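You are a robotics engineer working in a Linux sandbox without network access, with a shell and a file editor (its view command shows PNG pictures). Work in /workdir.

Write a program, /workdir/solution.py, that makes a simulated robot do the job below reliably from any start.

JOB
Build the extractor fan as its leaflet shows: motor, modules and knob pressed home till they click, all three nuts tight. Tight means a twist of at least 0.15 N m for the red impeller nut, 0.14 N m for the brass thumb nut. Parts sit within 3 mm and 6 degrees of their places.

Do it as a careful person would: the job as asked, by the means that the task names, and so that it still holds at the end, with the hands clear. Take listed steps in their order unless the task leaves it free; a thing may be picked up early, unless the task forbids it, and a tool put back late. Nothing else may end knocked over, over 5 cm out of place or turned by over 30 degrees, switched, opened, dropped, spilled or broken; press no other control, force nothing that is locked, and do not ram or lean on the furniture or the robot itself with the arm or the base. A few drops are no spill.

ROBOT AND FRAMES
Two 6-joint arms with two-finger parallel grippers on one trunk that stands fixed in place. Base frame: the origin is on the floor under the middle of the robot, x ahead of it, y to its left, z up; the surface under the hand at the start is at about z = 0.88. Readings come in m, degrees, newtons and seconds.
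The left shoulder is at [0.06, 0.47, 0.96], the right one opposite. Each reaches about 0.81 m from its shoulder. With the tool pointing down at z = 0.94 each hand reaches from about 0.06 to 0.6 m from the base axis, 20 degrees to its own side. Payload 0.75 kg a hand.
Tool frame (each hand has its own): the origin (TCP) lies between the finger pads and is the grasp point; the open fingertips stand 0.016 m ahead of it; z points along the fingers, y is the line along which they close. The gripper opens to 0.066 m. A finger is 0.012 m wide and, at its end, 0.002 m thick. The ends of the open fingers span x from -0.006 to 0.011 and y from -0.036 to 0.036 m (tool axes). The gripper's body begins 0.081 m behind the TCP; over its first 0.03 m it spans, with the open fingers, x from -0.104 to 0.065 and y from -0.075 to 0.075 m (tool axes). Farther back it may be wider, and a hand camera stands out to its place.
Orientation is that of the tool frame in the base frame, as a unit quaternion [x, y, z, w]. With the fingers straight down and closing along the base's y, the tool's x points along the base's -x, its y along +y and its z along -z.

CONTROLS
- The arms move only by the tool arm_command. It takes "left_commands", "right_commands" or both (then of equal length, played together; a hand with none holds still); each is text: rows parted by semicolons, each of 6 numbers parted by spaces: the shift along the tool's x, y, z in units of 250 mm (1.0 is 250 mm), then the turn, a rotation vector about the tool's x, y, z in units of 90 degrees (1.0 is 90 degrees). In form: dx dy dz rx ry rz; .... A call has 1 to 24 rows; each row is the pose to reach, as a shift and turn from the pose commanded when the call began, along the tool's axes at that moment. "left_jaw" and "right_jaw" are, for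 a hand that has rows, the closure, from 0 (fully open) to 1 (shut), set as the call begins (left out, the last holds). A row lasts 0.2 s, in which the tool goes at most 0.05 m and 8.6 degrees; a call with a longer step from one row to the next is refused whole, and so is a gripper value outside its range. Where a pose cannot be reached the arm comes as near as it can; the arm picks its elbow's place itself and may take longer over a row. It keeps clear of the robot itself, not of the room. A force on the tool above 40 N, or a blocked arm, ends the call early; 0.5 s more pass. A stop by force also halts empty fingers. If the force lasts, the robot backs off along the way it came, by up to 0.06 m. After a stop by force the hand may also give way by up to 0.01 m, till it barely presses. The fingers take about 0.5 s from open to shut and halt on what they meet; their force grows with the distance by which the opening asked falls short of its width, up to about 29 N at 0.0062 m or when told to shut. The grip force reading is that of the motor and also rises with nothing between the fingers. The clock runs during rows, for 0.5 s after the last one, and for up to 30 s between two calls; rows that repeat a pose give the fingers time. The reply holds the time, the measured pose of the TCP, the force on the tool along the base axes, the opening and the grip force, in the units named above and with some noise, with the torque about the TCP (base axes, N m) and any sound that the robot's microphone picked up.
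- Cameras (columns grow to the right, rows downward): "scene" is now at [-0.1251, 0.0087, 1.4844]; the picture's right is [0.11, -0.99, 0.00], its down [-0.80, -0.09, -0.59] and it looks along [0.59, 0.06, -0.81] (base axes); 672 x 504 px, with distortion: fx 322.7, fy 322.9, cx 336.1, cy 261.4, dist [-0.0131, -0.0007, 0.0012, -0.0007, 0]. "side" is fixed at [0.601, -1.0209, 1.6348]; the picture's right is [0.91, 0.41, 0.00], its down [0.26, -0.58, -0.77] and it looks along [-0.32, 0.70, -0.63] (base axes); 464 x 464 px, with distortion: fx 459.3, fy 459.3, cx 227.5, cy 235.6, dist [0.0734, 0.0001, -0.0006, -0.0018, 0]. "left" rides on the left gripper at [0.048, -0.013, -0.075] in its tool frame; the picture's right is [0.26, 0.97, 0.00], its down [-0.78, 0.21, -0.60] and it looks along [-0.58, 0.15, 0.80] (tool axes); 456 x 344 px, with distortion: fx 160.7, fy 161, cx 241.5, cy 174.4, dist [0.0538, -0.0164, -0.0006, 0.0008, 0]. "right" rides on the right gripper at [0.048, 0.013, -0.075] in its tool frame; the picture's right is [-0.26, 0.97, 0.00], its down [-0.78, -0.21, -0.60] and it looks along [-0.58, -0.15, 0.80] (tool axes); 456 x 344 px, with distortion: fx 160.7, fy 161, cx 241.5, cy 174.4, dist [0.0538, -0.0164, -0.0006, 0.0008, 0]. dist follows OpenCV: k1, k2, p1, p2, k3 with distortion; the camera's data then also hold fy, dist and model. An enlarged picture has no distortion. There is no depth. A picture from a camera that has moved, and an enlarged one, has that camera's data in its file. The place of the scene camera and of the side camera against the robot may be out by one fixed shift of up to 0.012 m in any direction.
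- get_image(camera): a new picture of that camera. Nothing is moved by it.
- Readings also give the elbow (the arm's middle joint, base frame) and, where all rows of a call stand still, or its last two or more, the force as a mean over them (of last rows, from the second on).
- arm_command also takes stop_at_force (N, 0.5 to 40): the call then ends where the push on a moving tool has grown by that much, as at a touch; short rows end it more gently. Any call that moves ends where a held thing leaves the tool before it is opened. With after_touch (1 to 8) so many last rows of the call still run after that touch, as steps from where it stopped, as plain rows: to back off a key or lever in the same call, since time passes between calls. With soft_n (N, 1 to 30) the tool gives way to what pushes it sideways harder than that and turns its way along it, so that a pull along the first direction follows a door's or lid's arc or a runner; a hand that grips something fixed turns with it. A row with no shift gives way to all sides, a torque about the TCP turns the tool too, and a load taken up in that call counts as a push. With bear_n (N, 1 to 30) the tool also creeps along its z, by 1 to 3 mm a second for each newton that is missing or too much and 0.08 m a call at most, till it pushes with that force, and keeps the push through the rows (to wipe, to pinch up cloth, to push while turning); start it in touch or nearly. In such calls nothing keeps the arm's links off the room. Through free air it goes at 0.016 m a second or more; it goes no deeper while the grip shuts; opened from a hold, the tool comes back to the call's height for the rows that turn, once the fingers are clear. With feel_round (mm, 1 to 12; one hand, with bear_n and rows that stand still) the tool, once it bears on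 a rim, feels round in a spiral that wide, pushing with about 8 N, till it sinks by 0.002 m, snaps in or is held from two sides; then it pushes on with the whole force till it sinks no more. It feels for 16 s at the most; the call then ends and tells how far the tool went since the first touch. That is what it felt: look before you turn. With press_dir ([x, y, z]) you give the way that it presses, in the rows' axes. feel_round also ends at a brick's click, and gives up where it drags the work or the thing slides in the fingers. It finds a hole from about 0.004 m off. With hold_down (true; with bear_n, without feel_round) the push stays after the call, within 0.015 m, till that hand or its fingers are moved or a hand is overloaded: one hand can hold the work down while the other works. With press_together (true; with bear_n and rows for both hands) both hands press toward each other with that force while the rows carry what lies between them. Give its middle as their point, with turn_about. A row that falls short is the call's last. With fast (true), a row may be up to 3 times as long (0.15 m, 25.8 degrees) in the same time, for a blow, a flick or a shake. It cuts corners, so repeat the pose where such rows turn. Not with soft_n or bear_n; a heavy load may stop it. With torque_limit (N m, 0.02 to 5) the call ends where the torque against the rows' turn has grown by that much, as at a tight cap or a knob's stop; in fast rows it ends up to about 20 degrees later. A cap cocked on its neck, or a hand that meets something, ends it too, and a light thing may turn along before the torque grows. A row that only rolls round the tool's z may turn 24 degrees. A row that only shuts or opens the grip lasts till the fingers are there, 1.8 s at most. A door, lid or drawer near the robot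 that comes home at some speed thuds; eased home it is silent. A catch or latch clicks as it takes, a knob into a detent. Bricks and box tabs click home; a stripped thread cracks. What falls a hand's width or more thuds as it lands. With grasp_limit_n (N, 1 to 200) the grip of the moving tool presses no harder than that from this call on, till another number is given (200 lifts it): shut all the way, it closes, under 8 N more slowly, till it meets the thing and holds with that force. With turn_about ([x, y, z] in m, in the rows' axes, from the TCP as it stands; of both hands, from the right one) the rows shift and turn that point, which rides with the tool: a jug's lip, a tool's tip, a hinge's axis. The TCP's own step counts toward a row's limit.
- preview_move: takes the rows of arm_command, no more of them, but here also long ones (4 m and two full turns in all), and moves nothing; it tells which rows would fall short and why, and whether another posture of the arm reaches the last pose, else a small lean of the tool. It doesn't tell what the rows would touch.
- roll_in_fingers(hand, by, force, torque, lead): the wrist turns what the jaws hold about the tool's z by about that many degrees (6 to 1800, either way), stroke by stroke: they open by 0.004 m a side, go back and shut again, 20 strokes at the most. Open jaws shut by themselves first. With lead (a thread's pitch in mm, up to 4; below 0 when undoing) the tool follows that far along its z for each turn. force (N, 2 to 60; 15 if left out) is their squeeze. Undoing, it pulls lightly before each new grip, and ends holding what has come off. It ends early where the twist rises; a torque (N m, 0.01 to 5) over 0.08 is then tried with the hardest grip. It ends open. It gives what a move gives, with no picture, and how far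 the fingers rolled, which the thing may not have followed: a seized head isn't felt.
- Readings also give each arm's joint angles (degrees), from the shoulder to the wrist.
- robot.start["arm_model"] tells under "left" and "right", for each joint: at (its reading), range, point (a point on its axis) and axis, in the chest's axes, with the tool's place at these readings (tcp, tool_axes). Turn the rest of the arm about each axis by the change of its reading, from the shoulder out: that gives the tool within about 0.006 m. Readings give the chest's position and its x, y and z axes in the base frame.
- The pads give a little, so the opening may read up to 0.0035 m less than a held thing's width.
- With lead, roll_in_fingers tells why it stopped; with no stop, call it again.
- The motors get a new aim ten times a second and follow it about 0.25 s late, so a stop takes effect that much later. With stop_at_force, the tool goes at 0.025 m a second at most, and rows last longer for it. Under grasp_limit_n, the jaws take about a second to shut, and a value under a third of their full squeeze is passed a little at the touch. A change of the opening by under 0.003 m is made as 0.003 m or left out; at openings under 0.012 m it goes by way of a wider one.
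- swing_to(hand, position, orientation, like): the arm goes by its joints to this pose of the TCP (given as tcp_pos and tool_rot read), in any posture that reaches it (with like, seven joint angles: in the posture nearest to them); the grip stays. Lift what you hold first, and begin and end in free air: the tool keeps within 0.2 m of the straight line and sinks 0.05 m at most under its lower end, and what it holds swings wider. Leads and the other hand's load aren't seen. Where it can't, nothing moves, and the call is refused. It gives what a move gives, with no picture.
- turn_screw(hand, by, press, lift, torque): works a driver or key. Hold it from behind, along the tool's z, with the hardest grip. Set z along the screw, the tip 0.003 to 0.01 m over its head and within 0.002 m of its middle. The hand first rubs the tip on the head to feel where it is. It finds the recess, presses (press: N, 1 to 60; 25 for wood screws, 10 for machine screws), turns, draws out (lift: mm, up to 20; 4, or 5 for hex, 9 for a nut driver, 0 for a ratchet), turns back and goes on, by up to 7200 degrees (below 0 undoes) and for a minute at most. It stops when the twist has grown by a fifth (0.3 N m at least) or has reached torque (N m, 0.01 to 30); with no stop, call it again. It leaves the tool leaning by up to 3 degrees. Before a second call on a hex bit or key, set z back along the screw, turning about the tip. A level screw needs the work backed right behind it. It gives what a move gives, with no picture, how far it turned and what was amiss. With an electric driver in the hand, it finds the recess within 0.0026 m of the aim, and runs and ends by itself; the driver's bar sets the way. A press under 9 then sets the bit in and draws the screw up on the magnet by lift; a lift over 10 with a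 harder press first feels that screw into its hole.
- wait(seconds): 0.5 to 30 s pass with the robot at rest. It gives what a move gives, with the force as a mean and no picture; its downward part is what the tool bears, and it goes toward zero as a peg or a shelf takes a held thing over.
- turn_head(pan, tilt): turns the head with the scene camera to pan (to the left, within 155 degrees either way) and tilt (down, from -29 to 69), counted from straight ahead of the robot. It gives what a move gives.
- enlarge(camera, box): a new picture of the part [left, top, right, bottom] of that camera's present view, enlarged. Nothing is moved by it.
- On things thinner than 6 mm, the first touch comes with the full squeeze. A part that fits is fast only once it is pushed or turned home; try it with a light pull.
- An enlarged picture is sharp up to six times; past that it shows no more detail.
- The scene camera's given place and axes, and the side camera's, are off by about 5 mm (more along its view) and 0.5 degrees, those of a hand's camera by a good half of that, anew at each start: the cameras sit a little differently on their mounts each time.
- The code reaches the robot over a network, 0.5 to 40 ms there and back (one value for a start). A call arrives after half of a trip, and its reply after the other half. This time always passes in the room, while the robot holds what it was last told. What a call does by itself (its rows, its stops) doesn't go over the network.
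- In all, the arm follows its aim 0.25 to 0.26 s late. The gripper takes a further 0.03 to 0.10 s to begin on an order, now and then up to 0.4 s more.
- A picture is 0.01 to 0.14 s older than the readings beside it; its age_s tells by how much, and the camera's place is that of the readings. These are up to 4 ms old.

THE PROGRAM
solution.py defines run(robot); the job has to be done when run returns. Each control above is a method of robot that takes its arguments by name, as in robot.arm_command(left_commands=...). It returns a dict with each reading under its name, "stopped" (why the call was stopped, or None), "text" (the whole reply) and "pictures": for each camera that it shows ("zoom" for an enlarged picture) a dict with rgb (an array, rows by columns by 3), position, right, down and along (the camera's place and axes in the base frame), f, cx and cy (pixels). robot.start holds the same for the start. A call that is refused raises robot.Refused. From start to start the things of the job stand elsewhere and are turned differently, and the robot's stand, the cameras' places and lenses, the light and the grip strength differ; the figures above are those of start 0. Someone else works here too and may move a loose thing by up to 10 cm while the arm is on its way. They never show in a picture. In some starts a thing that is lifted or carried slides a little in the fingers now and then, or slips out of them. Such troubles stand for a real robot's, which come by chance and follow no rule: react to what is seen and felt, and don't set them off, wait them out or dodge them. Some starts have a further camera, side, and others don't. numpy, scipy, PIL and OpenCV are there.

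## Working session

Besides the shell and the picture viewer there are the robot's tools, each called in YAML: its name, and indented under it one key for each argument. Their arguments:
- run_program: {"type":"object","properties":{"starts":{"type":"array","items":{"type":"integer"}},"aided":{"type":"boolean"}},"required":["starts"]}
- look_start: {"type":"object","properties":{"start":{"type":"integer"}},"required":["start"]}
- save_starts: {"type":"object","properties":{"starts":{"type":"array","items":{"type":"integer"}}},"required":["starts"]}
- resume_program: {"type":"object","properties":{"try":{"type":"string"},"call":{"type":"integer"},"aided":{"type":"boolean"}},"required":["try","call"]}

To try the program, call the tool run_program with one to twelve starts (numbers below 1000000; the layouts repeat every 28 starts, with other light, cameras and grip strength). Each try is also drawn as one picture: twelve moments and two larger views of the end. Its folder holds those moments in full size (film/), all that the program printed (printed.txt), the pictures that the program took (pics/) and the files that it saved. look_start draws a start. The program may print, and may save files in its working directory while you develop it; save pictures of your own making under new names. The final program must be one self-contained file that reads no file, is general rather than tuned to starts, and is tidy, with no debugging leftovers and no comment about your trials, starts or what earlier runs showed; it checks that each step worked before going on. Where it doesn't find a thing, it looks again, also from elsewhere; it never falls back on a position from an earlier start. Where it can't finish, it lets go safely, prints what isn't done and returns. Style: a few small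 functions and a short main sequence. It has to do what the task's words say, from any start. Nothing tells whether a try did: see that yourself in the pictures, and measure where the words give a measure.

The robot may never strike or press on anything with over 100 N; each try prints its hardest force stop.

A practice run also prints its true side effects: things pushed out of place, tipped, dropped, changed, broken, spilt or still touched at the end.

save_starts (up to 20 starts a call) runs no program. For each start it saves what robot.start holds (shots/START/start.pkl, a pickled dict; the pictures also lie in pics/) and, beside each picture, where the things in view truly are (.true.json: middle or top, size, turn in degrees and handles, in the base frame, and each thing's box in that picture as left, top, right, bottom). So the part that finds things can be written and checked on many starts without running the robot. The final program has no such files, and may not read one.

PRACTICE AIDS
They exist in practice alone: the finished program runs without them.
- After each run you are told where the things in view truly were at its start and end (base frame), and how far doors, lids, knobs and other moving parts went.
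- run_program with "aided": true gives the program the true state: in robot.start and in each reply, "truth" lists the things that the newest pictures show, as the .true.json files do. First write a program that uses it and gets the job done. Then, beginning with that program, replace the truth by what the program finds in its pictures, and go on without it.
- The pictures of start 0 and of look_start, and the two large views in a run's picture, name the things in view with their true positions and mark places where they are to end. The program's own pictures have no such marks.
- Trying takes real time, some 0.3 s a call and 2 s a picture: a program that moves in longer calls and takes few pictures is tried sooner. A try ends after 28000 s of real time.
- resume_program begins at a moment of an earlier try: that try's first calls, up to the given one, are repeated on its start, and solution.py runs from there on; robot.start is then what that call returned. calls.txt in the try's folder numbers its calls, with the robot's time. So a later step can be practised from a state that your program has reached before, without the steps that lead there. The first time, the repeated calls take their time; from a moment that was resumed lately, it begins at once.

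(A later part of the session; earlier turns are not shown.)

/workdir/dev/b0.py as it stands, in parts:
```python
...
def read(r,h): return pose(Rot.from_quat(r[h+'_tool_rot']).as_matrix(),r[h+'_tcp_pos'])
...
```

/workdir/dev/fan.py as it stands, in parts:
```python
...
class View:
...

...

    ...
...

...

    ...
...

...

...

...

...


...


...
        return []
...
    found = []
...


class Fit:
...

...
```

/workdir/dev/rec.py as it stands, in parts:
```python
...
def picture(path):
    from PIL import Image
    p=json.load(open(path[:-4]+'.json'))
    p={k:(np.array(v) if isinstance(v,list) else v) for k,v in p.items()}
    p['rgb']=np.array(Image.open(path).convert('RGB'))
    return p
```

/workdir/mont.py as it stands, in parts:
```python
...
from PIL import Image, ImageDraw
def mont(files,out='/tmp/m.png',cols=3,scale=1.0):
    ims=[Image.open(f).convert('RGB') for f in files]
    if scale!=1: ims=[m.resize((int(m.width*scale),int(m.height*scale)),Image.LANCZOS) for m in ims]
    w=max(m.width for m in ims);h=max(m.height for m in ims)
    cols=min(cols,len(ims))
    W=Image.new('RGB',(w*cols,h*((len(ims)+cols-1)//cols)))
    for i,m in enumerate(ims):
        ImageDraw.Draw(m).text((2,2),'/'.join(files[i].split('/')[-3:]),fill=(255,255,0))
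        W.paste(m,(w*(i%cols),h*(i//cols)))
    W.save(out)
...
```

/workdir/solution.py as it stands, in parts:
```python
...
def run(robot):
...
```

```bash
mkdir -p /workdir/src; cd /workdir; cat > src/a_geom.py <<'E'
import cv2
import numpy as np
from scipy import ndimage
from scipy.spatial.transform import Rotation

MM = 0.001
X, Y, Z = np.eye(3)
inv = np.linalg.inv
norm = np.linalg.norm


# ---------------------------------------------------------------- poses

def pose(turn=None, at=(0, 0, 0)):
    T = np.eye(4)
    T[:3, :3] = np.eye(3) if turn is None else turn
    T[:3, 3] = at
    return T


def shift(by):
    return pose(at=by)


def rot(vector):
    """Rotation matrix of a rotation vector in degrees."""
    return cv2.Rodrigues(np.radians(np.asarray(vector, float)))[0]


def rotvec(turn):
    return Rotation.from_matrix(turn[:3, :3]).as_rotvec(degrees=True)


def turn_about(point, vector):
    turn = rot(vector)
    return pose(turn, point - turn @ point)


def apply(T, points):
    return points @ T[:3, :3].T + T[:3, 3]


def unit(v):
    return v / (norm(v, axis=-1, keepdims=True) + 1e-12)


def heading(v):
    return np.degrees(np.arctan2(v[1], v[0]))


def toward(degrees):
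    return np.array([np.cos(np.radians(degrees)), np.sin(np.radians(degrees)), 0.0])


def wrap(degrees, period=360):
    return (degrees + period / 2) % period - period / 2


def angle(a, b):
    return np.degrees(np.arctan2(norm(np.cross(a, b)), a @ b))


def swing(a, b):
    """The smallest rotation vector that takes direction a to direction b."""
    return unit(np.cross(a, b)) * angle(a, b)


def between(A, B, share):
    turn = rot(rotvec(B[:3, :3] @ A[:3, :3].T) * share) @ A[:3, :3]
    return pose(turn, A[:3, 3] + (B[:3, 3] - A[:3, 3]) * share)


E
cat > src/b_shape.py <<'E'
# ---------------------------------------------------------------- shapes

class Shape:
    """A part in its own frame: solid pieces, and points along the edges that show in pictures.

    It is described in millimetres and kept in metres."""

    FACES = ((0, 1, 2), (4, 5, 6), (0, 1, 5), (1, 2, 6), (2, 3, 7), (3, 0, 4))

    def __init__(self, spacing=2.0):
        self.spacing = spacing
        self.edges = np.zeros((0, 9))  # point, direction along the edge, direction away from the solid
        self.rods = []
        self.tubes = np.zeros((0, 6))
        self.blocks = np.zeros((0, 6, 4))
        self.corners = np.zeros((0, 3))

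    def _mark(self, points, along, away):
        rows = np.hstack(np.broadcast_arrays(points * MM, unit(along), unit(away)))
        self.edges = np.vstack([self.edges, rows])

    def line(self, a, b, away):
        a, b = np.asarray(a, float), np.asarray(b, float)
        n = max(int(norm(b - a) / self.spacing), 1)
        self._mark(a + np.outer((np.arange(n) + 0.5) / n, b - a), b - a, np.asarray(away, float))
        return self

    def circle(self, r, z, at=(0, 0), side=1):
        turns = np.linspace(0, 360, max(int(6.3 * r / self.spacing), 16), endpoint=False)
        out = np.array([toward(a) for a in turns])
        self._mark(out * r + [*at, z], np.cross(Z, out), out * side)
        return self

    def rectangle(self, a, b, z, at=(0, 0), side=1):
        c = np.array([[a, b, 0], [-a, b, 0], [-a, -b, 0], [a, -b, 0]], float)
        for p, q in zip(c, np.roll(c, -1, 0)):
            self.line(p + [*at, z], q + [*at, z], (p + q) * side)
        return self

    def tube(self, r, z0, z1, at=(0, 0), hole=0, rims=(0, 1), sides=True):
        self.tubes = np.vstack([self.tubes, np.array([*at, z0, z1, r, hole]) * MM])
        ring = np.array([toward(a) for a in range(0, 360, 20)]) * r + [*at, 0]
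        self.corners = np.vstack([self.corners, (ring + z0 * Z) * MM, (ring + z1 * Z) * MM])
        if sides:
            self.rods.append(np.array([*at, z0, z1, r]) * MM)
        for z in np.array([z0, z1])[list(rims)]:
            self.circle(r, z, at)
            if hole:
                self.circle(hole, z, at, -1)
        return self

    def block(self, corners, edges=()):
        """A convex piece between two quadrangles; edges are pairs of its corners."""
        c = np.asarray(corners, float)
        planes = []
        for i, j, k in self.FACES:
            n = unit(np.cross(c[j] - c[i], c[k] - c[i]))
            n = n if n @ (c[i] - c.mean(0)) > 0 else -n
            planes.append([*n, (c @ n).max() * MM])
        self.blocks = np.concatenate([self.blocks, [planes]])
        self.corners = np.vstack([self.corners, c * MM])
        for i, j in edges:
            away, along = (c[i] + c[j]) / 2 - c.mean(0), unit(c[j] - c[i])
            self.line(c[i], c[j], away - along * (away @ along))
        return self

    def slab(self, a, b, z0, z1, at=(0, 0)):
        signs = ((1, 1), (-1, 1), (-1, -1), (1, -1))
        return self.block([[at[0] + i * a, at[1] + j * b, z] for z in (z0, z1) for i, j in signs])

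    def box(self, a, b, z0, z1, at=(0, 0), wall=0, inner_foot=True):
        if wall:
            for s in (-1, 1):
                self.slab(wall / 2, b, z0, z1, (at[0] + s * (a - wall / 2), at[1]))
                self.slab(a, wall / 2, z0, z1, (at[0], at[1] + s * (b - wall / 2)))
            for z in (z1, z0)[:1 + inner_foot]:
                self.rectangle(a - wall, b - wall, z, at, -1)
        else:
            self.slab(a, b, z0, z1, at)
        self.rectangle(a, b, z0, at).rectangle(a, b, z1, at)
        for i in (-1, 1):
            for j in (-1, 1):
                x, y = at[0] + i * a, at[1] + j * b
                self.line((x, y, z0), (x, y, z1), (i, j, 0))
        return self

    def edges_from(self, eye):
        """The fixed edges and the outlines of the round pieces, as seen from eye."""
        rows = [self.edges]
        for x, y, z0, z1, r in self.rods:
            d = eye - [x, y, eye[2]]
            if norm(d) > 1.5 * r:
                n = max(int((z1 - z0) / MM / self.spacing), 2)
                heights = z0 + (np.arange(n) + 0.5) / n * (z1 - z0)
                for s in (-1, 1):
                    out = toward(heading(d) + s * np.degrees(np.arccos(r / norm(d))))
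                    points = out * r + [x, y, 0] + np.outer(heights, Z)
                    rows.append(np.hstack(np.broadcast_arrays(points, Z, out)))
        return np.vstack(rows)

    def cuts(self, a, b, grow=-0.05 * MM):
        """Which of the segments from a to b pass through the shape, grown by that much."""
        d = b - a + 1e-9
        hit = np.zeros(len(d), bool)
        if len(self.blocks):
            normals, offsets = self.blocks[..., :3].reshape(-1, 3), self.blocks[..., 3].ravel()
            rate = (d @ normals.T).reshape(len(d), -1, 6)
            t = (offsets + grow - a @ normals.T).reshape(len(d), -1, 6) / rate
            enter = np.where(rate < 0, t, 0).max(2).clip(min=0)
            leave = np.where(rate > 0, t, 1).min(2).clip(max=1)
            hit |= (enter < leave).any(1)
        if len(self.tubes):
            x, y, z0, z1, r, hole = self.tubes.T
            ta, tb = (z0 - grow - a[:, 2:]) / d[:, 2:], (z1 + grow - a[:, 2:]) / d[:, 2:]
            enter, leave = np.minimum(ta, tb).clip(min=0), np.maximum(ta, tb).clip(max=1)
            px, py, dx, dy = a[:, :1] - x, a[:, 1:2] - y, d[:, :1], d[:, 1:2]
            nearest = np.clip(-(px * dx + py * dy) / (dx * dx + dy * dy), enter, leave)
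            near, first, last = (np.hypot(px + t * dx, py + t * dy) for t in (nearest, enter, leave))
            hit |= ((enter < leave) & (near < r + grow) & (np.maximum(first, last) > hole - grow)).any(1)
        return hit


E
cat > src/d_view.py <<'E'
# ---------------------------------------------------------------- pictures and fitting

class View:
    """A picture, the pose of its camera, and the (shape, pose) pairs that may hide things in it."""

    def __init__(self, picture, camera=None, screens=()):
        axes = np.column_stack([picture["right"], picture["down"], picture["along"]])
        self.given = pose(Rotation.from_matrix(axes).as_matrix(), picture["position"])
        self.camera = self.given if camera is None else camera
        self.screens = list(screens)
        self.f = np.array([picture["f"], picture.get("fy", picture["f"])])
        self.centre = np.array([picture["cx"], picture["cy"]])
        self.dist = np.asarray(picture.get("dist", np.zeros(5)), float)
        self.rgb = cv2.GaussianBlur(picture["rgb"].astype(np.float32), (0, 0), 0.7)
        self.size = np.array(self.rgb.shape[1::-1])
        self.dx = cv2.Scharr(self.rgb, -1, 1, 0) / 32
        self.dy = cv2.Scharr(self.rgb, -1, 0, 1) / 32
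        self.grain = max(float(np.median(norm(self.dx, axis=2))), 0.5)
        self._fields = {}

    @property
    def eye(self):
        return self.camera[:3, 3]

    def project(self, points):
        q = (points - self.eye) @ self.camera[:3, :3]
        xy = q[..., :2] / np.maximum(q[..., 2:], 0.005)
        if self.dist.any():
            k1, k2, p1, p2, _ = self.dist
            x, y = xy[..., 0], xy[..., 1]
            r2 = np.minimum(x * x + y * y, 4.0)
            xy = xy * (1 + k1 * r2 + k2 * r2 * r2)[..., None] + np.stack(
                [2 * p1 * x * y + p2 * (r2 + 2 * x * x), p1 * (r2 + 2 * y * y) + 2 * p2 * x * y], -1)
        return xy * self.f + self.centre

    def rays(self, pixels):
        matrix = np.array([[self.f[0], 0, self.centre[0]], [0, self.f[1], self.centre[1]], [0, 0, 1]])
        xy = cv2.undistortPoints(np.reshape(pixels, (-1, 1, 2)).astype(float), matrix, self.dist)[:, 0]
        return np.column_stack([xy, np.ones(len(xy))]) @ self.camera[:3, :3].T

    def ground(self, pixels, z):
        """Where the rays through these pixels meet the level plane at height z."""
        d = self.rays(pixels)
        return self.eye + d * (z - self.eye[2]) / np.minimum(d[:, 2:], -1e-3)

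    def scale(self, point):
        """Pixels a metre at that point."""
        return self.f[0] / max((point - self.eye) @ self.camera[:3, 2], 0.02)

    def shows(self, points, others=(), margin=3):
        uv = self.project(points)
        seen = ((uv > margin) & (uv < self.size - 1 - margin)).all(1)
        seen &= (points - self.eye) @ self.camera[:3, 2] > 0.01
        for shape, T, grow in [(s, T, 1.5 * MM) for s, T in self.screens] + [(s, T, -0.05 * MM) for s, T in others]:
            if seen.any():
                back = inv(T)
                seen[seen] = ~shape.cuts(apply(back, points[seen]), apply(back, self.eye), grow)
        return seen

    def outline(self, shape, T, others=()):
        """The visible edge points of a shape and their directions, in the shape's frame."""
        rows = shape.edges_from(apply(inv(T), self.eye))
        rows = rows[self.shows(apply(T, rows[:, :3] + 0.15 * MM * rows[:, 6:]), [(shape, T), *others])]
        return rows[:, :3], rows[:, 3:6]

    def trace(self, points, along, T):
        """Pixels and normals of edge points."""
        uv = self.project(apply(T, points))
        tangent = unit(self.project(apply(T, points + 0.1 * MM * along)) - uv)
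        return uv, tangent[:, ::-1] * [-1, 1]

    def field(self, blur):
        """The direction of the edges at each pixel, as cosine and sine of the doubled angle."""
        if blur not in self._fields:
            xx, yy, xy = ((a * b).sum(2) for a, b in ((self.dx, self.dx), (self.dy, self.dy), (self.dx, self.dy)))
            power = xx + yy
            level = power + cv2.GaussianBlur(power, (0, 0), 2.0) + (2.5 * self.grain) ** 2
            field = 1.5 * np.dstack([xx - yy, 2 * xy]) / level[..., None]
            self._fields[blur] = cv2.GaussianBlur(field, (0, 0), blur) * np.sqrt(1 + blur * blur / 2)
        return self._fields[blur]

    def agreement(self, uv, normals, blur):
        """How well the picture's edges at these pixels run the way that the normals say."""
        field = sample(self.field(blur), uv)
        nx, ny = normals[..., 0], normals[..., 1]
        return field[..., 0] * (nx * nx - ny * ny) + field[..., 1] * 2 * nx * ny

    def nearest_edges(self, uv, normals, reach):
        """For each edge point, the distance along its normal to an edge in the picture, and a weight."""
        steps = np.arange(-np.ceil(reach) - 1, np.ceil(reach) + 1.1, 0.5)
        line = uv[:, None] + steps[:, None] * normals[:, None]
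        side = normals[:, None, ::-1] * [-1, 1]
        dx, dy = (sum(sample(g, line + k * side) for k in (-1.2, 0, 1.2)) / 3 for g in (self.dx, self.dy))
        nx, ny = normals[:, None, :1], normals[:, None, 1:]
        across, along = norm(dx * nx + dy * ny, axis=2), norm(dx * ny - dy * nx, axis=2)
        left, mid, right = across[:, :-2], across[:, 1:-1], across[:, 2:]
        strength = mid ** 2 / (mid ** 2 + (2.5 * self.grain) ** 2 + (0.3 * across.max(1, keepdims=True)) ** 2)
        strength *= (mid > left) & (mid >= right) & (along[:, 1:-1] < 0.6 * mid)
        best = (strength * np.exp(-(steps[1:-1] / reach) ** 2)).argmax(1)
        a, b, c, weight = (v[np.arange(len(uv)), best] for v in (left, mid, right, strength))
        return steps[1:-1][best] + np.clip(0.25 * (a - c) / np.minimum(a - 2 * b + c, -1e-6), -0.5, 0.5), weight


def sample(image, uv):
    flat = uv.reshape(-1, 2).astype(np.float32)
    grid = np.resize(flat, (len(flat) // 512 + 1, 512, 2))
    values = cv2.remap(image, grid, None, cv2.INTER_LINEAR).reshape(len(grid) * 512, -1)
    return values[:len(flat)].reshape(*uv.shape[:-1], -1)


def leeway(turn, move, axes=None):
    """The spread of a pose: degrees about and millimetres along three axes."""
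    axes = np.eye(3) if axes is None else axes[:3, :3]
    spread = np.zeros((6, 6))
    spread[:3, :3], spread[3:, 3:] = axes * turn, axes * move * MM
    return spread


def nudged(T, pivot, twist):
    return shift(twist[3:]) @ turn_about(pivot, twist[:3]) @ T


def slide(view, shape, T, spread, pivot, others=(), keep=3):
    """Candidate poses from sliding the outline over the picture, as far as the spread allows."""
    points, along = view.outline(shape, T, others)
    if len(points) < 8:
        return []
    pick = np.linspace(0, len(points) - 1, min(len(points), 220)).astype(int)
    points, along = points[pick], along[pick]
    uv, normals = view.trace(points, along, T)
    flow = np.stack([(view.trace(points, along, nudged(T, pivot, 0.1 * s))[0] - uv) * 10 for s in spread.T], -1)
    common = flow.mean(0)
    rest = np.linalg.svd((flow - common).reshape(-1, flow.shape[2]) / np.sqrt(len(uv)), full_matrices=False)
    cover = common @ common.T + 0.25 * np.eye(2)
    step = max(round(np.sqrt(cover.diagonal().max()) / 5), round(rest.S[1] / 2), 1)
    du, dv = (np.arange(-n, n + 1) * step for n in np.ceil(3 * np.sqrt(cover.diagonal()) / step))
    shifts = np.stack(np.meshgrid(du, dv), -1)
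    gain = common.T @ inv(cover)
    bends = np.arange(-(n := min(int(2 * rest.S[0] / step), 4)), n + 1) * 2.5 / (n + 0.5)
    bend = rest.Vh[0] - gain @ common @ rest.Vh[0]
    base = shifts @ gain.T
    found = []
    for b in bends:
        z = base + b * bend
        moved = uv + np.einsum("nij,abj->abni", flow, z)
        score = view.agreement(moved, normals, 0.6 * step + 0.4).mean(2) - 0.005 * (z * z).sum(2)
        found += [(score[k], z[k]) for k in zip(*np.nonzero(score == ndimage.maximum_filter(score, 3)))]
    found.sort(key=lambda f: -f[0])
    return [(z, 1.5 * step + 1.5) for _, z in found[:keep]]


class Fit:
    """The pose near T at which a shape's edges match those of the views best."""

    def __init__(self, views, shape, T, spread, pivot=None, others=(), start=None, reach=3.0):
        pivot = apply(T, shape.corners.mean(0)) if pivot is None else pivot
        z = np.zeros(spread.shape[1]) if start is None else start.copy()
        self.score, self.count, self.information = 0.0, 0, np.eye(len(z))
        for r in (reach, 0.7 * reach, 0.4 * reach + 1, 2.0, 1.5):
            self.T = nudged(T, pivot, spread @ z)
            terms = [self._terms(v, shape, spread, pivot + (spread @ z)[3:], others, r) for v in views]
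            J, gap, weight = (np.concatenate(t) for t in zip(*terms))
            if len(gap) < 8:
                return
            step = np.zeros(len(z))
            for width in (r, r / 2, r / 3):
                w = weight / (1 + ((gap - J @ step) / width) ** 2) ** 2 / max(r / 2, 1) ** 2
                self.information = J.T @ (J * w[:, None]) + np.eye(len(z))
                step = np.linalg.solve(self.information, J.T @ (w * gap) - z)
            z += step
        self.T, self.z, self.count = nudged(T, pivot, spread @ z), z, len(gap)
        self.score = float((weight * np.exp(-((gap - J @ step) / 1.2) ** 2)).mean())

    def _terms(self, view, shape, spread, pivot, others, reach):
        points, along = view.outline(shape, self.T, others)
        if not len(points):
            return np.zeros((0, spread.shape[1])), np.zeros(0), np.zeros(0)
        uv, normals = view.trace(points, along, self.T)
        world = apply(self.T, points)
        slope = np.stack([((view.project(world + 1e-5 * e) - uv) * normals).sum(1) * 1e5 for e in (X, Y, Z)], 1)
        J = np.hstack([np.radians(np.cross(world - pivot, slope)), slope]) @ spread
        return (J, *view.nearest_edges(uv, normals, reach))


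def register(views, shape, T, spread, pivot=None, others=(), keep=3):
    """Like Fit, but from farther off."""
    pivot = apply(T, shape.corners.mean(0)) if pivot is None else pivot
    starts = slide(views[0], shape, T, spread, pivot, others, keep) or [(None, 3.0)]
    return max((Fit(views, shape, T, spread, pivot, others, z, r) for z, r in starts), key=lambda f: f.score)


E
cat > dev/vis.py <<'E'
import cv2, numpy as np
def draw(view,items,scale=2,crop=None,others=()):
    im=cv2.resize(np.clip(view.rgb*1.25,0,255).astype(np.uint8),None,fx=scale,fy=scale,interpolation=cv2.INTER_CUBIC)
    for k,(shape,T) in enumerate(items):
        p,a=view.outline(shape,T,[i for j,i in enumerate(items) if j!=k]+list(others))
        if not len(p): continue
        uv,n=view.trace(p,a,T)
        for u in uv:
            cv2.circle(im,tuple(((u+.5)*scale*16-8).astype(int)),12,[(255,0,0),(0,255,0),(0,255,255),(255,0,255),(255,255,0)][k%5],-1,cv2.LINE_AA,4)
    if crop is not None:
        x0,y0,x1,y1=[max(int(c*scale),0) for c in crop]; im=im[y0:y1,x0:x1]
    return im
def sheet(ims,cols=3,out='/tmp/m.png',labels=None):
    h=max(i.shape[0] for i in ims);w=max(i.shape[1] for i in ims);cols=min(cols,len(ims))
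    W=np.zeros((h*((len(ims)+cols-1)//cols),w*cols,3),np.uint8)
    for k,i in enumerate(ims):
        i=np.ascontiguousarray(i)
        if labels: cv2.putText(i,str(labels[k]),(3,14),0,.45,(255,255,0),1,cv2.LINE_AA)
        W[h*(k//cols):h*(k//cols)+i.shape[0],w*(k%cols):w*(k%cols)+i.shape[1]]=i
    cv2.imwrite(out,W[...,::-1])
E
cat > dev/build.py <<'E'
import glob,sys
def build():
    s=''.join(open(f).read() for f in sorted(glob.glob('/workdir/src/*.py'))).rstrip()+'\n'
    return s
def load():
    import types,os
    path='/workdir/dev/fan.py'; s=build()
    if not os.path.exists(path) or open(path).read()!=s: open(path,'w').write(s)
if __name__=='__main__': load()
E
cat > dev/env.py <<'E'
import sys; sys.path.insert(0,'/workdir/dev')
import build; build.load()
from fan import *
import fan
from rec import *; from vis import *
import time
np.set_printoptions(suppress=True,precision=2,linewidth=160)
E
cat > /tmp/a.py <<'E'
exec(open('/workdir/dev/env.py').read())
def housing():
    s=Shape(4).box(90,65,0,26,wall=3,inner_foot=False).slab(88,63,0,3)
    s.spacing=2.5
    s.box(17.5,12.5,3,11,(47,40),3).box(17.5,12.5,3,11,(60,-2),3)
    s.tube(26.5,3,10,(-27,0),22.5,(1,)).tube(13.5,3,11,(58,-44),10.5,(1,))
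    for k in(1,-1): s.tube(5,3,32,(75*k,50*k),rims=(1,)).tube(3,32,89,(75*k,50*k),rims=())
    return s
S=housing();H=pose(rot([0,0,-90]),[.332,.02,.889])
ims=[];lab=[]
for f in ['runs/006_start0/pics/005_zoom.png']+sorted(glob.glob('runs/007_start0/pics/*zoom.png'))+sorted(glob.glob('runs/007_start0/pics/*right.png'))[1:4]:
    v=View(picture(f));t=time.time()
    hand=v.f[0]<1000
    F=register([v],S,H,leeway(3,5) if hand else leeway(.6,6),v.eye if hand else None)
    D=F.T@inv(H)
    print(f,round(F.score,2),F.count,rotvec(D),(apply(D,H[:3,3])-H[:3,3])*1000,round(time.time()-t,2))
    ims.append(draw(v,[(S,F.T)],scale=1.36 if not hand else 2))
sheet(ims,2)
E
python3 /tmp/a.py
```

```text
runs/006_start0/pics/005_zoom.png 0.68 951 [-0.12 -0.47 -0.12] [-0.06 -4.38  8.15] 0.14
runs/007_start0/pics/004_zoom.png 0.63 905 [-0.09 -1.23  2.44] [ 5.15 -0.27  4.1 ] 0.11
runs/007_start0/pics/063_zoom.png 0.63 893 [ 0.96 -0.97 -2.07] [-0.03  0.53 -3.67] 0.12
runs/007_start0/pics/003_right.png 0.58 905 [ 0.12 -1.4   2.44] [ 5.18 -0.55  3.93] 0.12
runs/007_start0/pics/007_right.png 0.6 885 [ 0.15 -1.36  2.61] [ 5.28 -0.44  3.39] 0.12
runs/007_start0/pics/009_right.png 0.67 919 [-0.13 -1.35  2.54] [5.4  2.7  4.48] 0.11
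```

View /tmp/m.png

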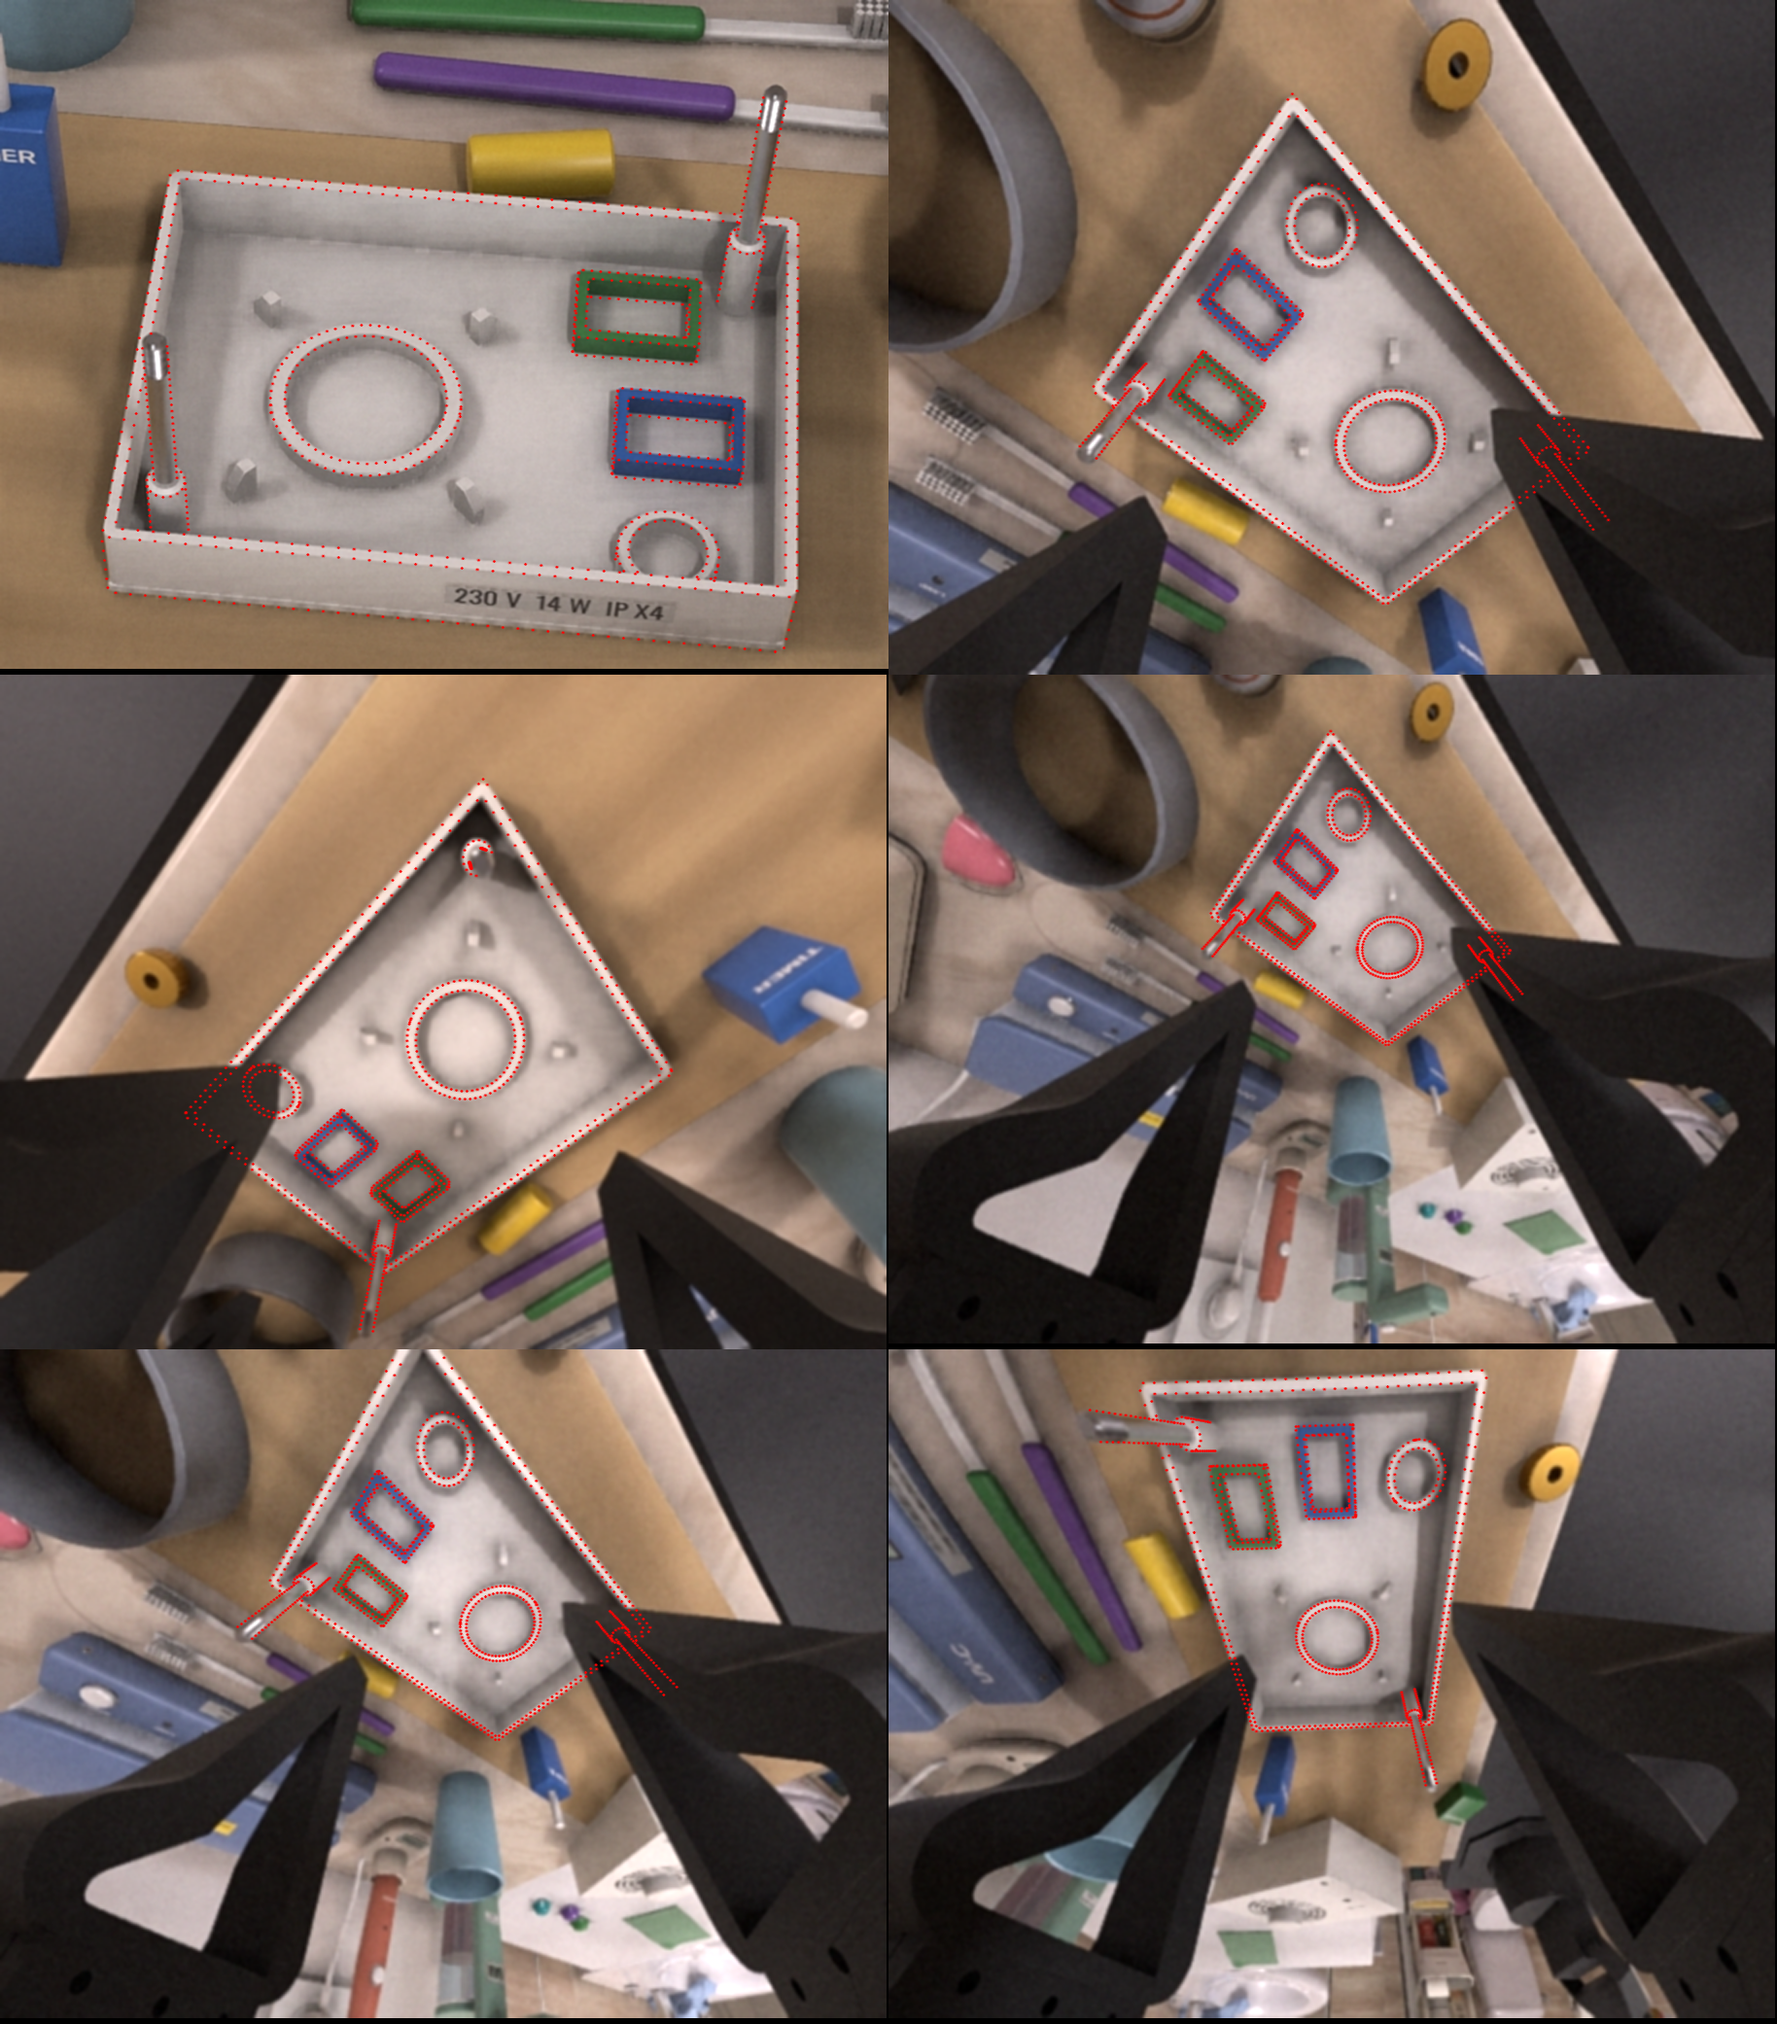

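```bash
cd /workdir; cat > dev/bundle.py <<'E'
from fan import *
def bundle(make,P,obs,fixed=(),iters=4,reach=2.5,sig=2.0):
    """obs: list of dict(views=[..],T=,spread=,others=()). Refines params P (dict)."""
    P=dict(P);P0=dict(P);keys=[k for k in P if k not in fixed]
    for it in range(iters):
        S=make(**P);e=1e-3
        Sp=[make(**{**P,k:P[k]+e}) for k in keys]
        A=np.eye(len(keys))/sig**2*4;b=np.array([P0[k]-P[k] for k in keys])/sig**2*4;sc=[];rs=[]
        for o in obs:
            F=Fit(o['views'],S,o['T'],o['spread'],others=o.get('others',()),reach=reach);o['T']=T=F.T;sc.append(F.score)
            piv=apply(T,S.corners.mean(0));JJ=[];KK=[];gg=[];ww=[]
            for v in o['views']:
                eye=apply(inv(T),v.eye);rows=S.edges_from(eye)
                m=v.shows(apply(T,rows[:,:3]+.15e-3*rows[:,6:]),[(S,T),*o.get('others',())])
                if m.sum()<4: continue
                uv,n=v.trace(rows[m,:3],rows[m,3:6],T);g,w=v.nearest_edges(uv,n,reach)
                W=apply(T,rows[m,:3]);sl=np.stack([((v.project(W+1e-5*a)-uv)*n).sum(1)*1e5 for a in(X,Y,Z)],1)
                J=np.hstack([np.radians(np.cross(W-piv,sl)),sl])@o['spread']
                K=[]
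                for s in Sp:
                    r2=s.edges_from(eye)
                    K.append(((apply(T,r2[m,:3])-W)*sl).sum(1)/e if len(r2)==len(rows) else np.zeros(len(W)))
                JJ.append(J);KK.append(np.array(K).T);gg.append(g);ww.append(w/(1+(g/(reach/2.5))**2)**2)
            if not JJ: continue
            J,K,g,w=map(np.concatenate,(JJ,KK,gg,ww));rs.append(np.sqrt((w*g*g).sum()/w.sum()))
            Hi=inv(J.T@(J*w[:,None])+np.eye(J.shape[1]));B=K.T@(J*w[:,None])
            A+=K.T@(K*w[:,None])-B@Hi@B.T;b+=K.T@(w*g)-B@Hi@(J.T@(w*g))
        d=np.linalg.solve(A,b)
        for k,x in zip(keys,d): P[k]+=x
    sd=np.sqrt(np.diag(inv(A)))
    print('score %.2f rms %.2f'%(np.mean(sc),np.mean(rs)),' '.join('%s=%.2f%s'%(k,P[k],'(%.1f)'%s if s>.1 else '') for k,s in zip(keys,sd)))
    return P
E
cat > /tmp/a.py <<'E'
exec(open('/workdir/dev/env.py').read())
from bundle import bundle
def housing(a=90,b=65,h=26,w=3,fl=3,sa=17.5,sb=12.5,sh=11,sw=3,gx=47,gy=40,bx=60,by=-2,mr=26.5,mi=22.5,mh=10,mx=-27,my=0,cr=13.5,ci=10.5,ch=11,cx=58,cy=-44,sx=75,sy=50,br=5,bh=32,sr=3):
    s=Shape(4.01).box(a,b,0,h,wall=w,inner_foot=False).slab(88,63,0,fl)
    s.spacing=2.51
    s.box(sa,sb,fl,sh,(gx,gy),sw).box(sa,sb,fl,sh,(bx,by),sw)
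    s.tube(mr,fl,mh,(mx,my),mi,(1,)).tube(cr,fl,ch,(cx,cy),ci,(1,))
    for k in(1,-1): s.tube(br,fl,bh,(sx*k,sy*k),rims=(1,)).tube(sr,bh,89,(sx*k,sy*k),rims=())
    return s
import inspect
P={k:v.default for k,v in inspect.signature(housing).parameters.items()}
S=housing();H=pose(rot([0,0,-90]),[.332,.02,.889])
obs=[]
for f in ['runs/006_start0/pics/005_zoom.png','runs/002_start0/pics/005_zoom.png','runs/002_start0/pics/006_zoom.png']+sorted(glob.glob('runs/007_start*/pics/*zoom.png'))+sorted(glob.glob('runs/007_start*/pics/*right.png')+glob.glob('runs/007_start*/pics/*left.png')):
    v=View(picture(f));hand=v.f[0]<1000
    F=register([v],S,H,leeway(3,5) if hand else leeway(.6,6),v.eye if hand else None)
    if F.score>.45 and F.count>300: obs.append(dict(views=[v],T=F.T,spread=leeway(3,10),f=f))
    else: print(f,F.score,F.count)
print(len(obs))
P=bundle(housing,P,obs,fixed=('a','b'),iters=6)
P=bundle(housing,P,[o for o in obs if 'zoom' in o['f']],fixed=('a','b'),iters=6)
import pickle;pickle.dump([(o['f'],o['T'],o['views'][0].given) for o in obs],open('/tmp/obs.pkl','wb'))
E
python3 /tmp/a.py
```

```text
runs/007_start0/pics/083_left.png 0.735962876293071 284
runs/007_start5/pics/090_left.png 0.40489477216206066 947
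73
score 0.67 rms 0.29 h=24.99 w=3.44 fl=2.93(0.1) sa=17.51 sb=12.49 sh=9.72(0.1) sw=3.12 gx=46.96 gy=39.92 bx=59.93 by=-1.93 mr=26.56 mi=22.34 mh=9.53(0.1) mx=-26.96 my=-0.02 cr=13.24 ci=10.07 ch=9.72(0.1) cx=57.80 cy=-43.03 sx=74.87 sy=49.87 br=5.14 bh=31.57(0.1) sr=2.77
score 0.70 rms 0.28 h=25.01(0.1) w=3.24 fl=2.98(0.2) sa=17.46 sb=12.50 sh=9.92(0.2) sw=3.05 gx=47.01 gy=39.93(0.1) bx=59.96 by=-1.98 mr=26.64 mi=22.39 mh=9.69(0.2) mx=-26.99 my=-0.07 cr=13.09 ci=10.35 ch=9.94(0.2) cx=57.89 cy=-43.05(0.1) sx=74.93 sy=49.92 br=5.06 bh=31.76(0.2) sr=2.79
```

```bash
cd /workdir; cat > /tmp/b.py <<'E'
exec(open('/workdir/dev/env.py').read())
import pickle
from scipy.optimize import least_squares
obs=pickle.load(open('/tmp/obs.pkl','rb'))
H=pose(rot([0,0,-90]),[.332,.02,.889])
from b0 import read
for s in(0,1,2):
    st=pickle.load(open(f'shots/{s}/start.pkl','rb'))
    for h in('left','right'):
        v=View(st['pictures'][h]);m=inv(read(st,h))@v.given;print(s,h,m[:3,3]*1000,rotvec(m),v.f,v.centre,v.size,st['arm_model'][h]['point'][1])
def joints(M,q):
    T=np.eye(4);out=[]
    for j in(0,1,3,4,5,6):
        p=np.array(M['point'][j])+[0,0,.96];a=np.array(M['axis'][j]);out.append((apply(T,p),T[:3,:3]@a))
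        T=T@turn_about(p,a*(q[j]-M['at'][j]))
    return out,T@pose(np.array(M['tool_axes']).T,np.array(M['tcp'])+[0,0,.96])
for run in('runs/007_start0','runs/007_start5'):
    d,log=load(run)
    for h in('right','left'):
        M=log[0][3]['arm_model'][h];D=[]
        for f,T,given in obs:
            if not f.startswith(run) or not f.endswith(h+'.png'): continue
            n=int(f.split('/')[-1][:3]);r=[x[3] for x in log[:n+1] if h+'_tcp_pos' in x[3]][-1]
            q=r[h+'_joint angles'];J,Tf=joints(M,q);Tr=read(r,h);true=H@inv(T)@given
            E=true@inv(given)
            D.append((J,Tr,given,true,q,r[h+'_wrist_force'],n))
            if run.endswith('0') and h=='right': print(n,np.round(q),'rot',rotvec(E),'tcp',(apply(E,Tr[:3,3])-Tr[:3,3])*1000,'fk-read',(Tf[:3,3]-Tr[:3,3])*1000)
        def tau(J,Tr):
            E,W=J[2][0],J[4][0];S=J[1][0]
            masses=[((S+E)/2,.8,1),((E+W)/2,.7,3),(W+(Tr[:3,3]-W)*.45,.8,5)]
            return np.array([sum(m*9.81*np.cross(c-p,-Z)@a for c,m,k in masses if k>=j) for j,(p,a) in enumerate(J)])
        def res(x,mode):
            out=[]
            for J,Tr,given,true,q,F,n in D:
                dq=x[:6]+(np.r_[0,x[12:17]]*tau(J,Tr) if mode>0 else 0)
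                E=np.eye(4)
                for (p,a),e in zip(J,dq): E=E@turn_about(p,a*e)
                pred=E@given@pose(rot(x[6:9]),x[9:12]/1000)
                if mode>1: pred=shift(x[17:20]/1000)@pred
                out+=[*rotvec(true@inv(pred))*4,*(true[:3,3]-pred[:3,3])*1000]
            return np.r_[out,x[:6]*.1,x[6:9]*1,x[9:12]*.15,x[12:17]*.3,x[17:]*.2]
        for mode in(0,1,2):
            s=least_squares(res,np.zeros(20),args=(mode,));e=s.fun[:-20].reshape(-1,6)
            print(run[-1],h,len(D),mode,'off',s.x[:6],'mount',s.x[6:12],'comp',s.x[12:17],s.x[17:],'rms',e[:,:3].std(0)/4,e[:,3:].std(0))
E
python3 /tmp/b.py
```

```text
0 left [ 49.11 -13.04 -75.94] [-31.29 -23.9   72.54] [160.7 161. ] [241.5 174.4] [456 344] [0.06, 0.47, 0.0]
0 right [ 48.55  12.8  -74.77] [-25.81 -33.3  100.95] [160.7 161. ] [241.5 174.4] [456 344] [0.06, -0.47, 0.0]
1 left [ 49.34 -12.9  -75.61] [-31.1  -24.04  72.54] [160.7 161. ] [241.5 174.4] [456 344] [0.06, 0.47, 0.0]
1 right [ 48.6   12.3  -74.86] [-25.69 -33.41 100.85] [160.7 161. ] [241.5 174.4] [456 344] [0.06, -0.47, 0.0]
2 left [ 49.01 -13.24 -75.65] [-31.19 -24.1   72.43] [160.7 161. ] [241.5 174.4] [456 344] [0.06, 0.47, 0.0]
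2 right [ 48.43  12.3  -74.96] [-25.64 -33.36 100.77] [160.7 161. ] [241.5 174.4] [456 344] [0.06, -0.47, 0.0]
0 [ 61.  24.   0.  48.   0. 108.  61.] rot [-0.69  1.13 -2.45] tcp [ 0.59  5.86 -3.31] fk-read [-0.4   0.1  -0.04]
3 [ 61.  41.   0.  26.   0. 112.   0.] rot [-0.11  1.51 -2.44] tcp [-1.91  1.98 -4.32] fk-read [-0.13  0.08 -0.63]
7 [ 61.  44.   0.  32.  -0. 104. -45.] rot [ 0.06  1.15 -2.55] tcp [-3.32  1.11 -4.5 ] fk-read [-0.43  0.32  0.25]
9 [ 61.  44.   0.  32.  -0. 105.  44.] rot [ 0.17  1.34 -2.53] tcp [-3.38 -2.26 -5.49] fk-read [-0.23  0.12  0.56]
12 [61. 37.  0. 46.  0. 98. 90.] rot [ 0.02  0.85 -2.55] tcp [-1.69  3.26 -4.99] fk-read [ 0.23  0.05 -0.13]
14 [ 61.  37.   0.  47.   0.  98. 175.] rot [-0.11  0.68 -2.62] tcp [ 1.74  2.37 -5.33] fk-read [-0.03 -0.1  -0.06]
18 [ 61.  49.   0.  22.  -1. 123. 175.] rot [ 0.    0.93 -2.73] tcp [ 2.35 -2.88 -5.12] fk-read [ 0.08 -0.29 -0.08]
20 [ 61.  49.   0.  22.  -1. 123. 175.] rot [ 0.04  0.97 -2.78] tcp [ 2.38 -3.22 -5.04] fk-read [ 0.04 -0.03  0.3 ]
22 [ 61.  52.   0.  17.  -1. 126. 175.] rot [-0.22  0.27 -2.36] tcp [ 3.32 -3.82 -4.91] fk-read [ 0.12 -0.05  0.15]
24 [ 60.  17.   0.  79.   4.  56. 173.] rot [-0.35  0.15 -2.27] tcp [ 4.45 -4.35 -5.28] fk-read [ 0.42  0.08 -0.  ]
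26 [ 59.   9.   0. 100.  12.  24. 164.] rot [-0.36  0.12 -2.22] tcp [ 4.5  -4.51 -5.01] fk-read [-0.28  0.23 -0.15]
29 [ 59.   7.   0. 103.   6.  41. 170.] rot [ 0.66  2.   -2.79] tcp [-0.26 -1.24 -5.15] fk-read [-0.3   0.03 -0.34]
31 [ 59.   6.   0. 104.   5.  42. 171.] rot [ 0.89  3.09 -2.5 ] tcp [ 2.05 -1.14 -4.47] fk-read [ 0.23 -0.06  0.26]
33 [ 60.   6.   0. 104.   4.  41. 172.] rot [ 0.51  2.37 -2.95] tcp [ 4.82 -2.29 -4.53] fk-read [-0.2  -0.11 -0.23]
53 [ 60.   6.   0.  97.   5.  47. 175.] rot [ 0.47  2.38 -2.97] tcp [ 7.2  -2.89 -4.72] fk-read [-0.28 -0.03 -0.01]
56 [ 60.   6.   0.  97.   5.  47. 175.] rot [ 0.44  2.35 -2.98] tcp [ 7.23 -3.15 -4.8 ] fk-read [-0.28 -0.03 -0.01]
58 [ 60.   6.   0.  97.   5.  47. 175.] rot [ 0.45  2.46 -2.97] tcp [ 7.5  -2.88 -4.82] fk-read [-0.28 -0.03 -0.01]
0 right 17 0 off [-0.42  0.27  0.06  0.99  0.25 -0.29] mount [ 0.01 -1.57  2.2   6.59 -1.65  1.35] comp [0. 0. 0. 0. 0.] [0. 0. 0.] rms [0.19 0.23 0.29] [1.33 0.86 0.47]
0 right 17 1 off [-0.42  0.24  0.52  0.97  0.24 -0.35] mount [ 0.03 -1.59  2.24  6.68 -1.71  1.45] comp [ 0.   -0.14 -1.56  0.3  -0.03] [0. 0. 0.] rms [0.2  0.22 0.29] [1.34 0.87 0.48]
0 right 17 2 off [ 0.25  1.31 -0.16  0.93 -0.26  0.09] mount [ 0.07 -1.68  2.43  6.41 -1.33  1.01] comp [-0.06  0.03  1.1  -0.12 -0.03] [ 3.78 -5.16  4.2 ] rms [0.2  0.17 0.28] [1.15 0.76 0.44]
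0 left 16 0 off [-0.6  -0.28  0.16  1.22  0.03 -0.11] mount [-0.41  0.8  -1.41 -0.52  1.47 -0.14] comp [0. 0. 0. 0. 0.] [0. 0. 0.] rms [0.22 0.18 0.13] [0.8  0.52 1.  ]
0 left 16 1 off [-0.6  -0.05  6.79  1.23  0.09 -0.13] mount [-0.41  0.8  -1.43 -0.52  1.4  -0.07] comp [-0.03 -1.99  0.12  1.6  -0.01] [0. 0. 0.] rms [0.21 0.17 0.13] [0.79 0.52 0.96]
0 left 16 2 off [-0.53  0.84  5.97  1.22  0.08 -0.05] mount [-0.41  0.79 -1.44 -0.37  1.27 -0.07] comp [-0.07 -1.92  0.02  1.9  -0.01] [-0.88  2.56  2.13] rms [0.21 0.17 0.12] [0.72 0.49 0.92]
5 right 17 0 off [-0.78  0.22 -0.16  1.19  0.99 -0.67] mount [-0.18  0.95 -1.85 -1.74 -0.49 -0.15] comp [0. 0. 0. 0. 0.] [0. 0. 0.] rms [0.3  0.42 0.28] [1.65 1.46 1.17]
5 right 17 1 off [-0.78  0.42  1.6   1.14  0.91 -0.82] mount [-0.13  0.9  -1.74 -1.54 -0.55 -0.13] comp [-0.04 -0.5  -4.08  0.66  0.2 ] [0. 0. 0.] rms [0.3  0.39 0.28] [1.65 1.43 1.18]
5 right 17 2 off [ 0.09  0.54  2.21  1.1   0.53 -0.25] mount [-0.1   0.78 -1.47 -1.8  -1.12  0.66] comp [-0.06 -0.56 -0.39  0.4   0.15] [ 6.69 -3.83  2.86] rms [0.3  0.35 0.24] [1.48 1.51 1.18]
5 left 16 0 off [ 0.78  0.95 -1.1  -2.39  1.08 -0.48] mount [-0.15  1.24 -1.45 -2.24 -0.62  4.17] comp [0. 0. 0. 0. 0.] [0. 0. 0.] rms [0.21 0.16 0.26] [0.9  1.32 1.53]
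5 left 16 1 off [ 0.82  1.89 -5.92 -2.39  1.2  -0.18] mount [-0.13  1.1  -1.23 -1.56 -0.98  4.65] comp [-0.12  1.37 -0.99  0.23 -0.02] [0. 0. 0.] rms [0.18 0.15 0.28] [0.92 1.28 1.25]
5 left 16 2 off [ 0.89  0.91 -4.63 -2.4   0.79 -0.22] mount [-0.16  1.15 -1.36 -1.18 -1.3   4.74] comp [-0.08  1.33 -0.88  0.17 -0.03] [ 1.97 -2.33  0.35] rms [0.18 0.16 0.27] [0.82 1.2  1.25]
```

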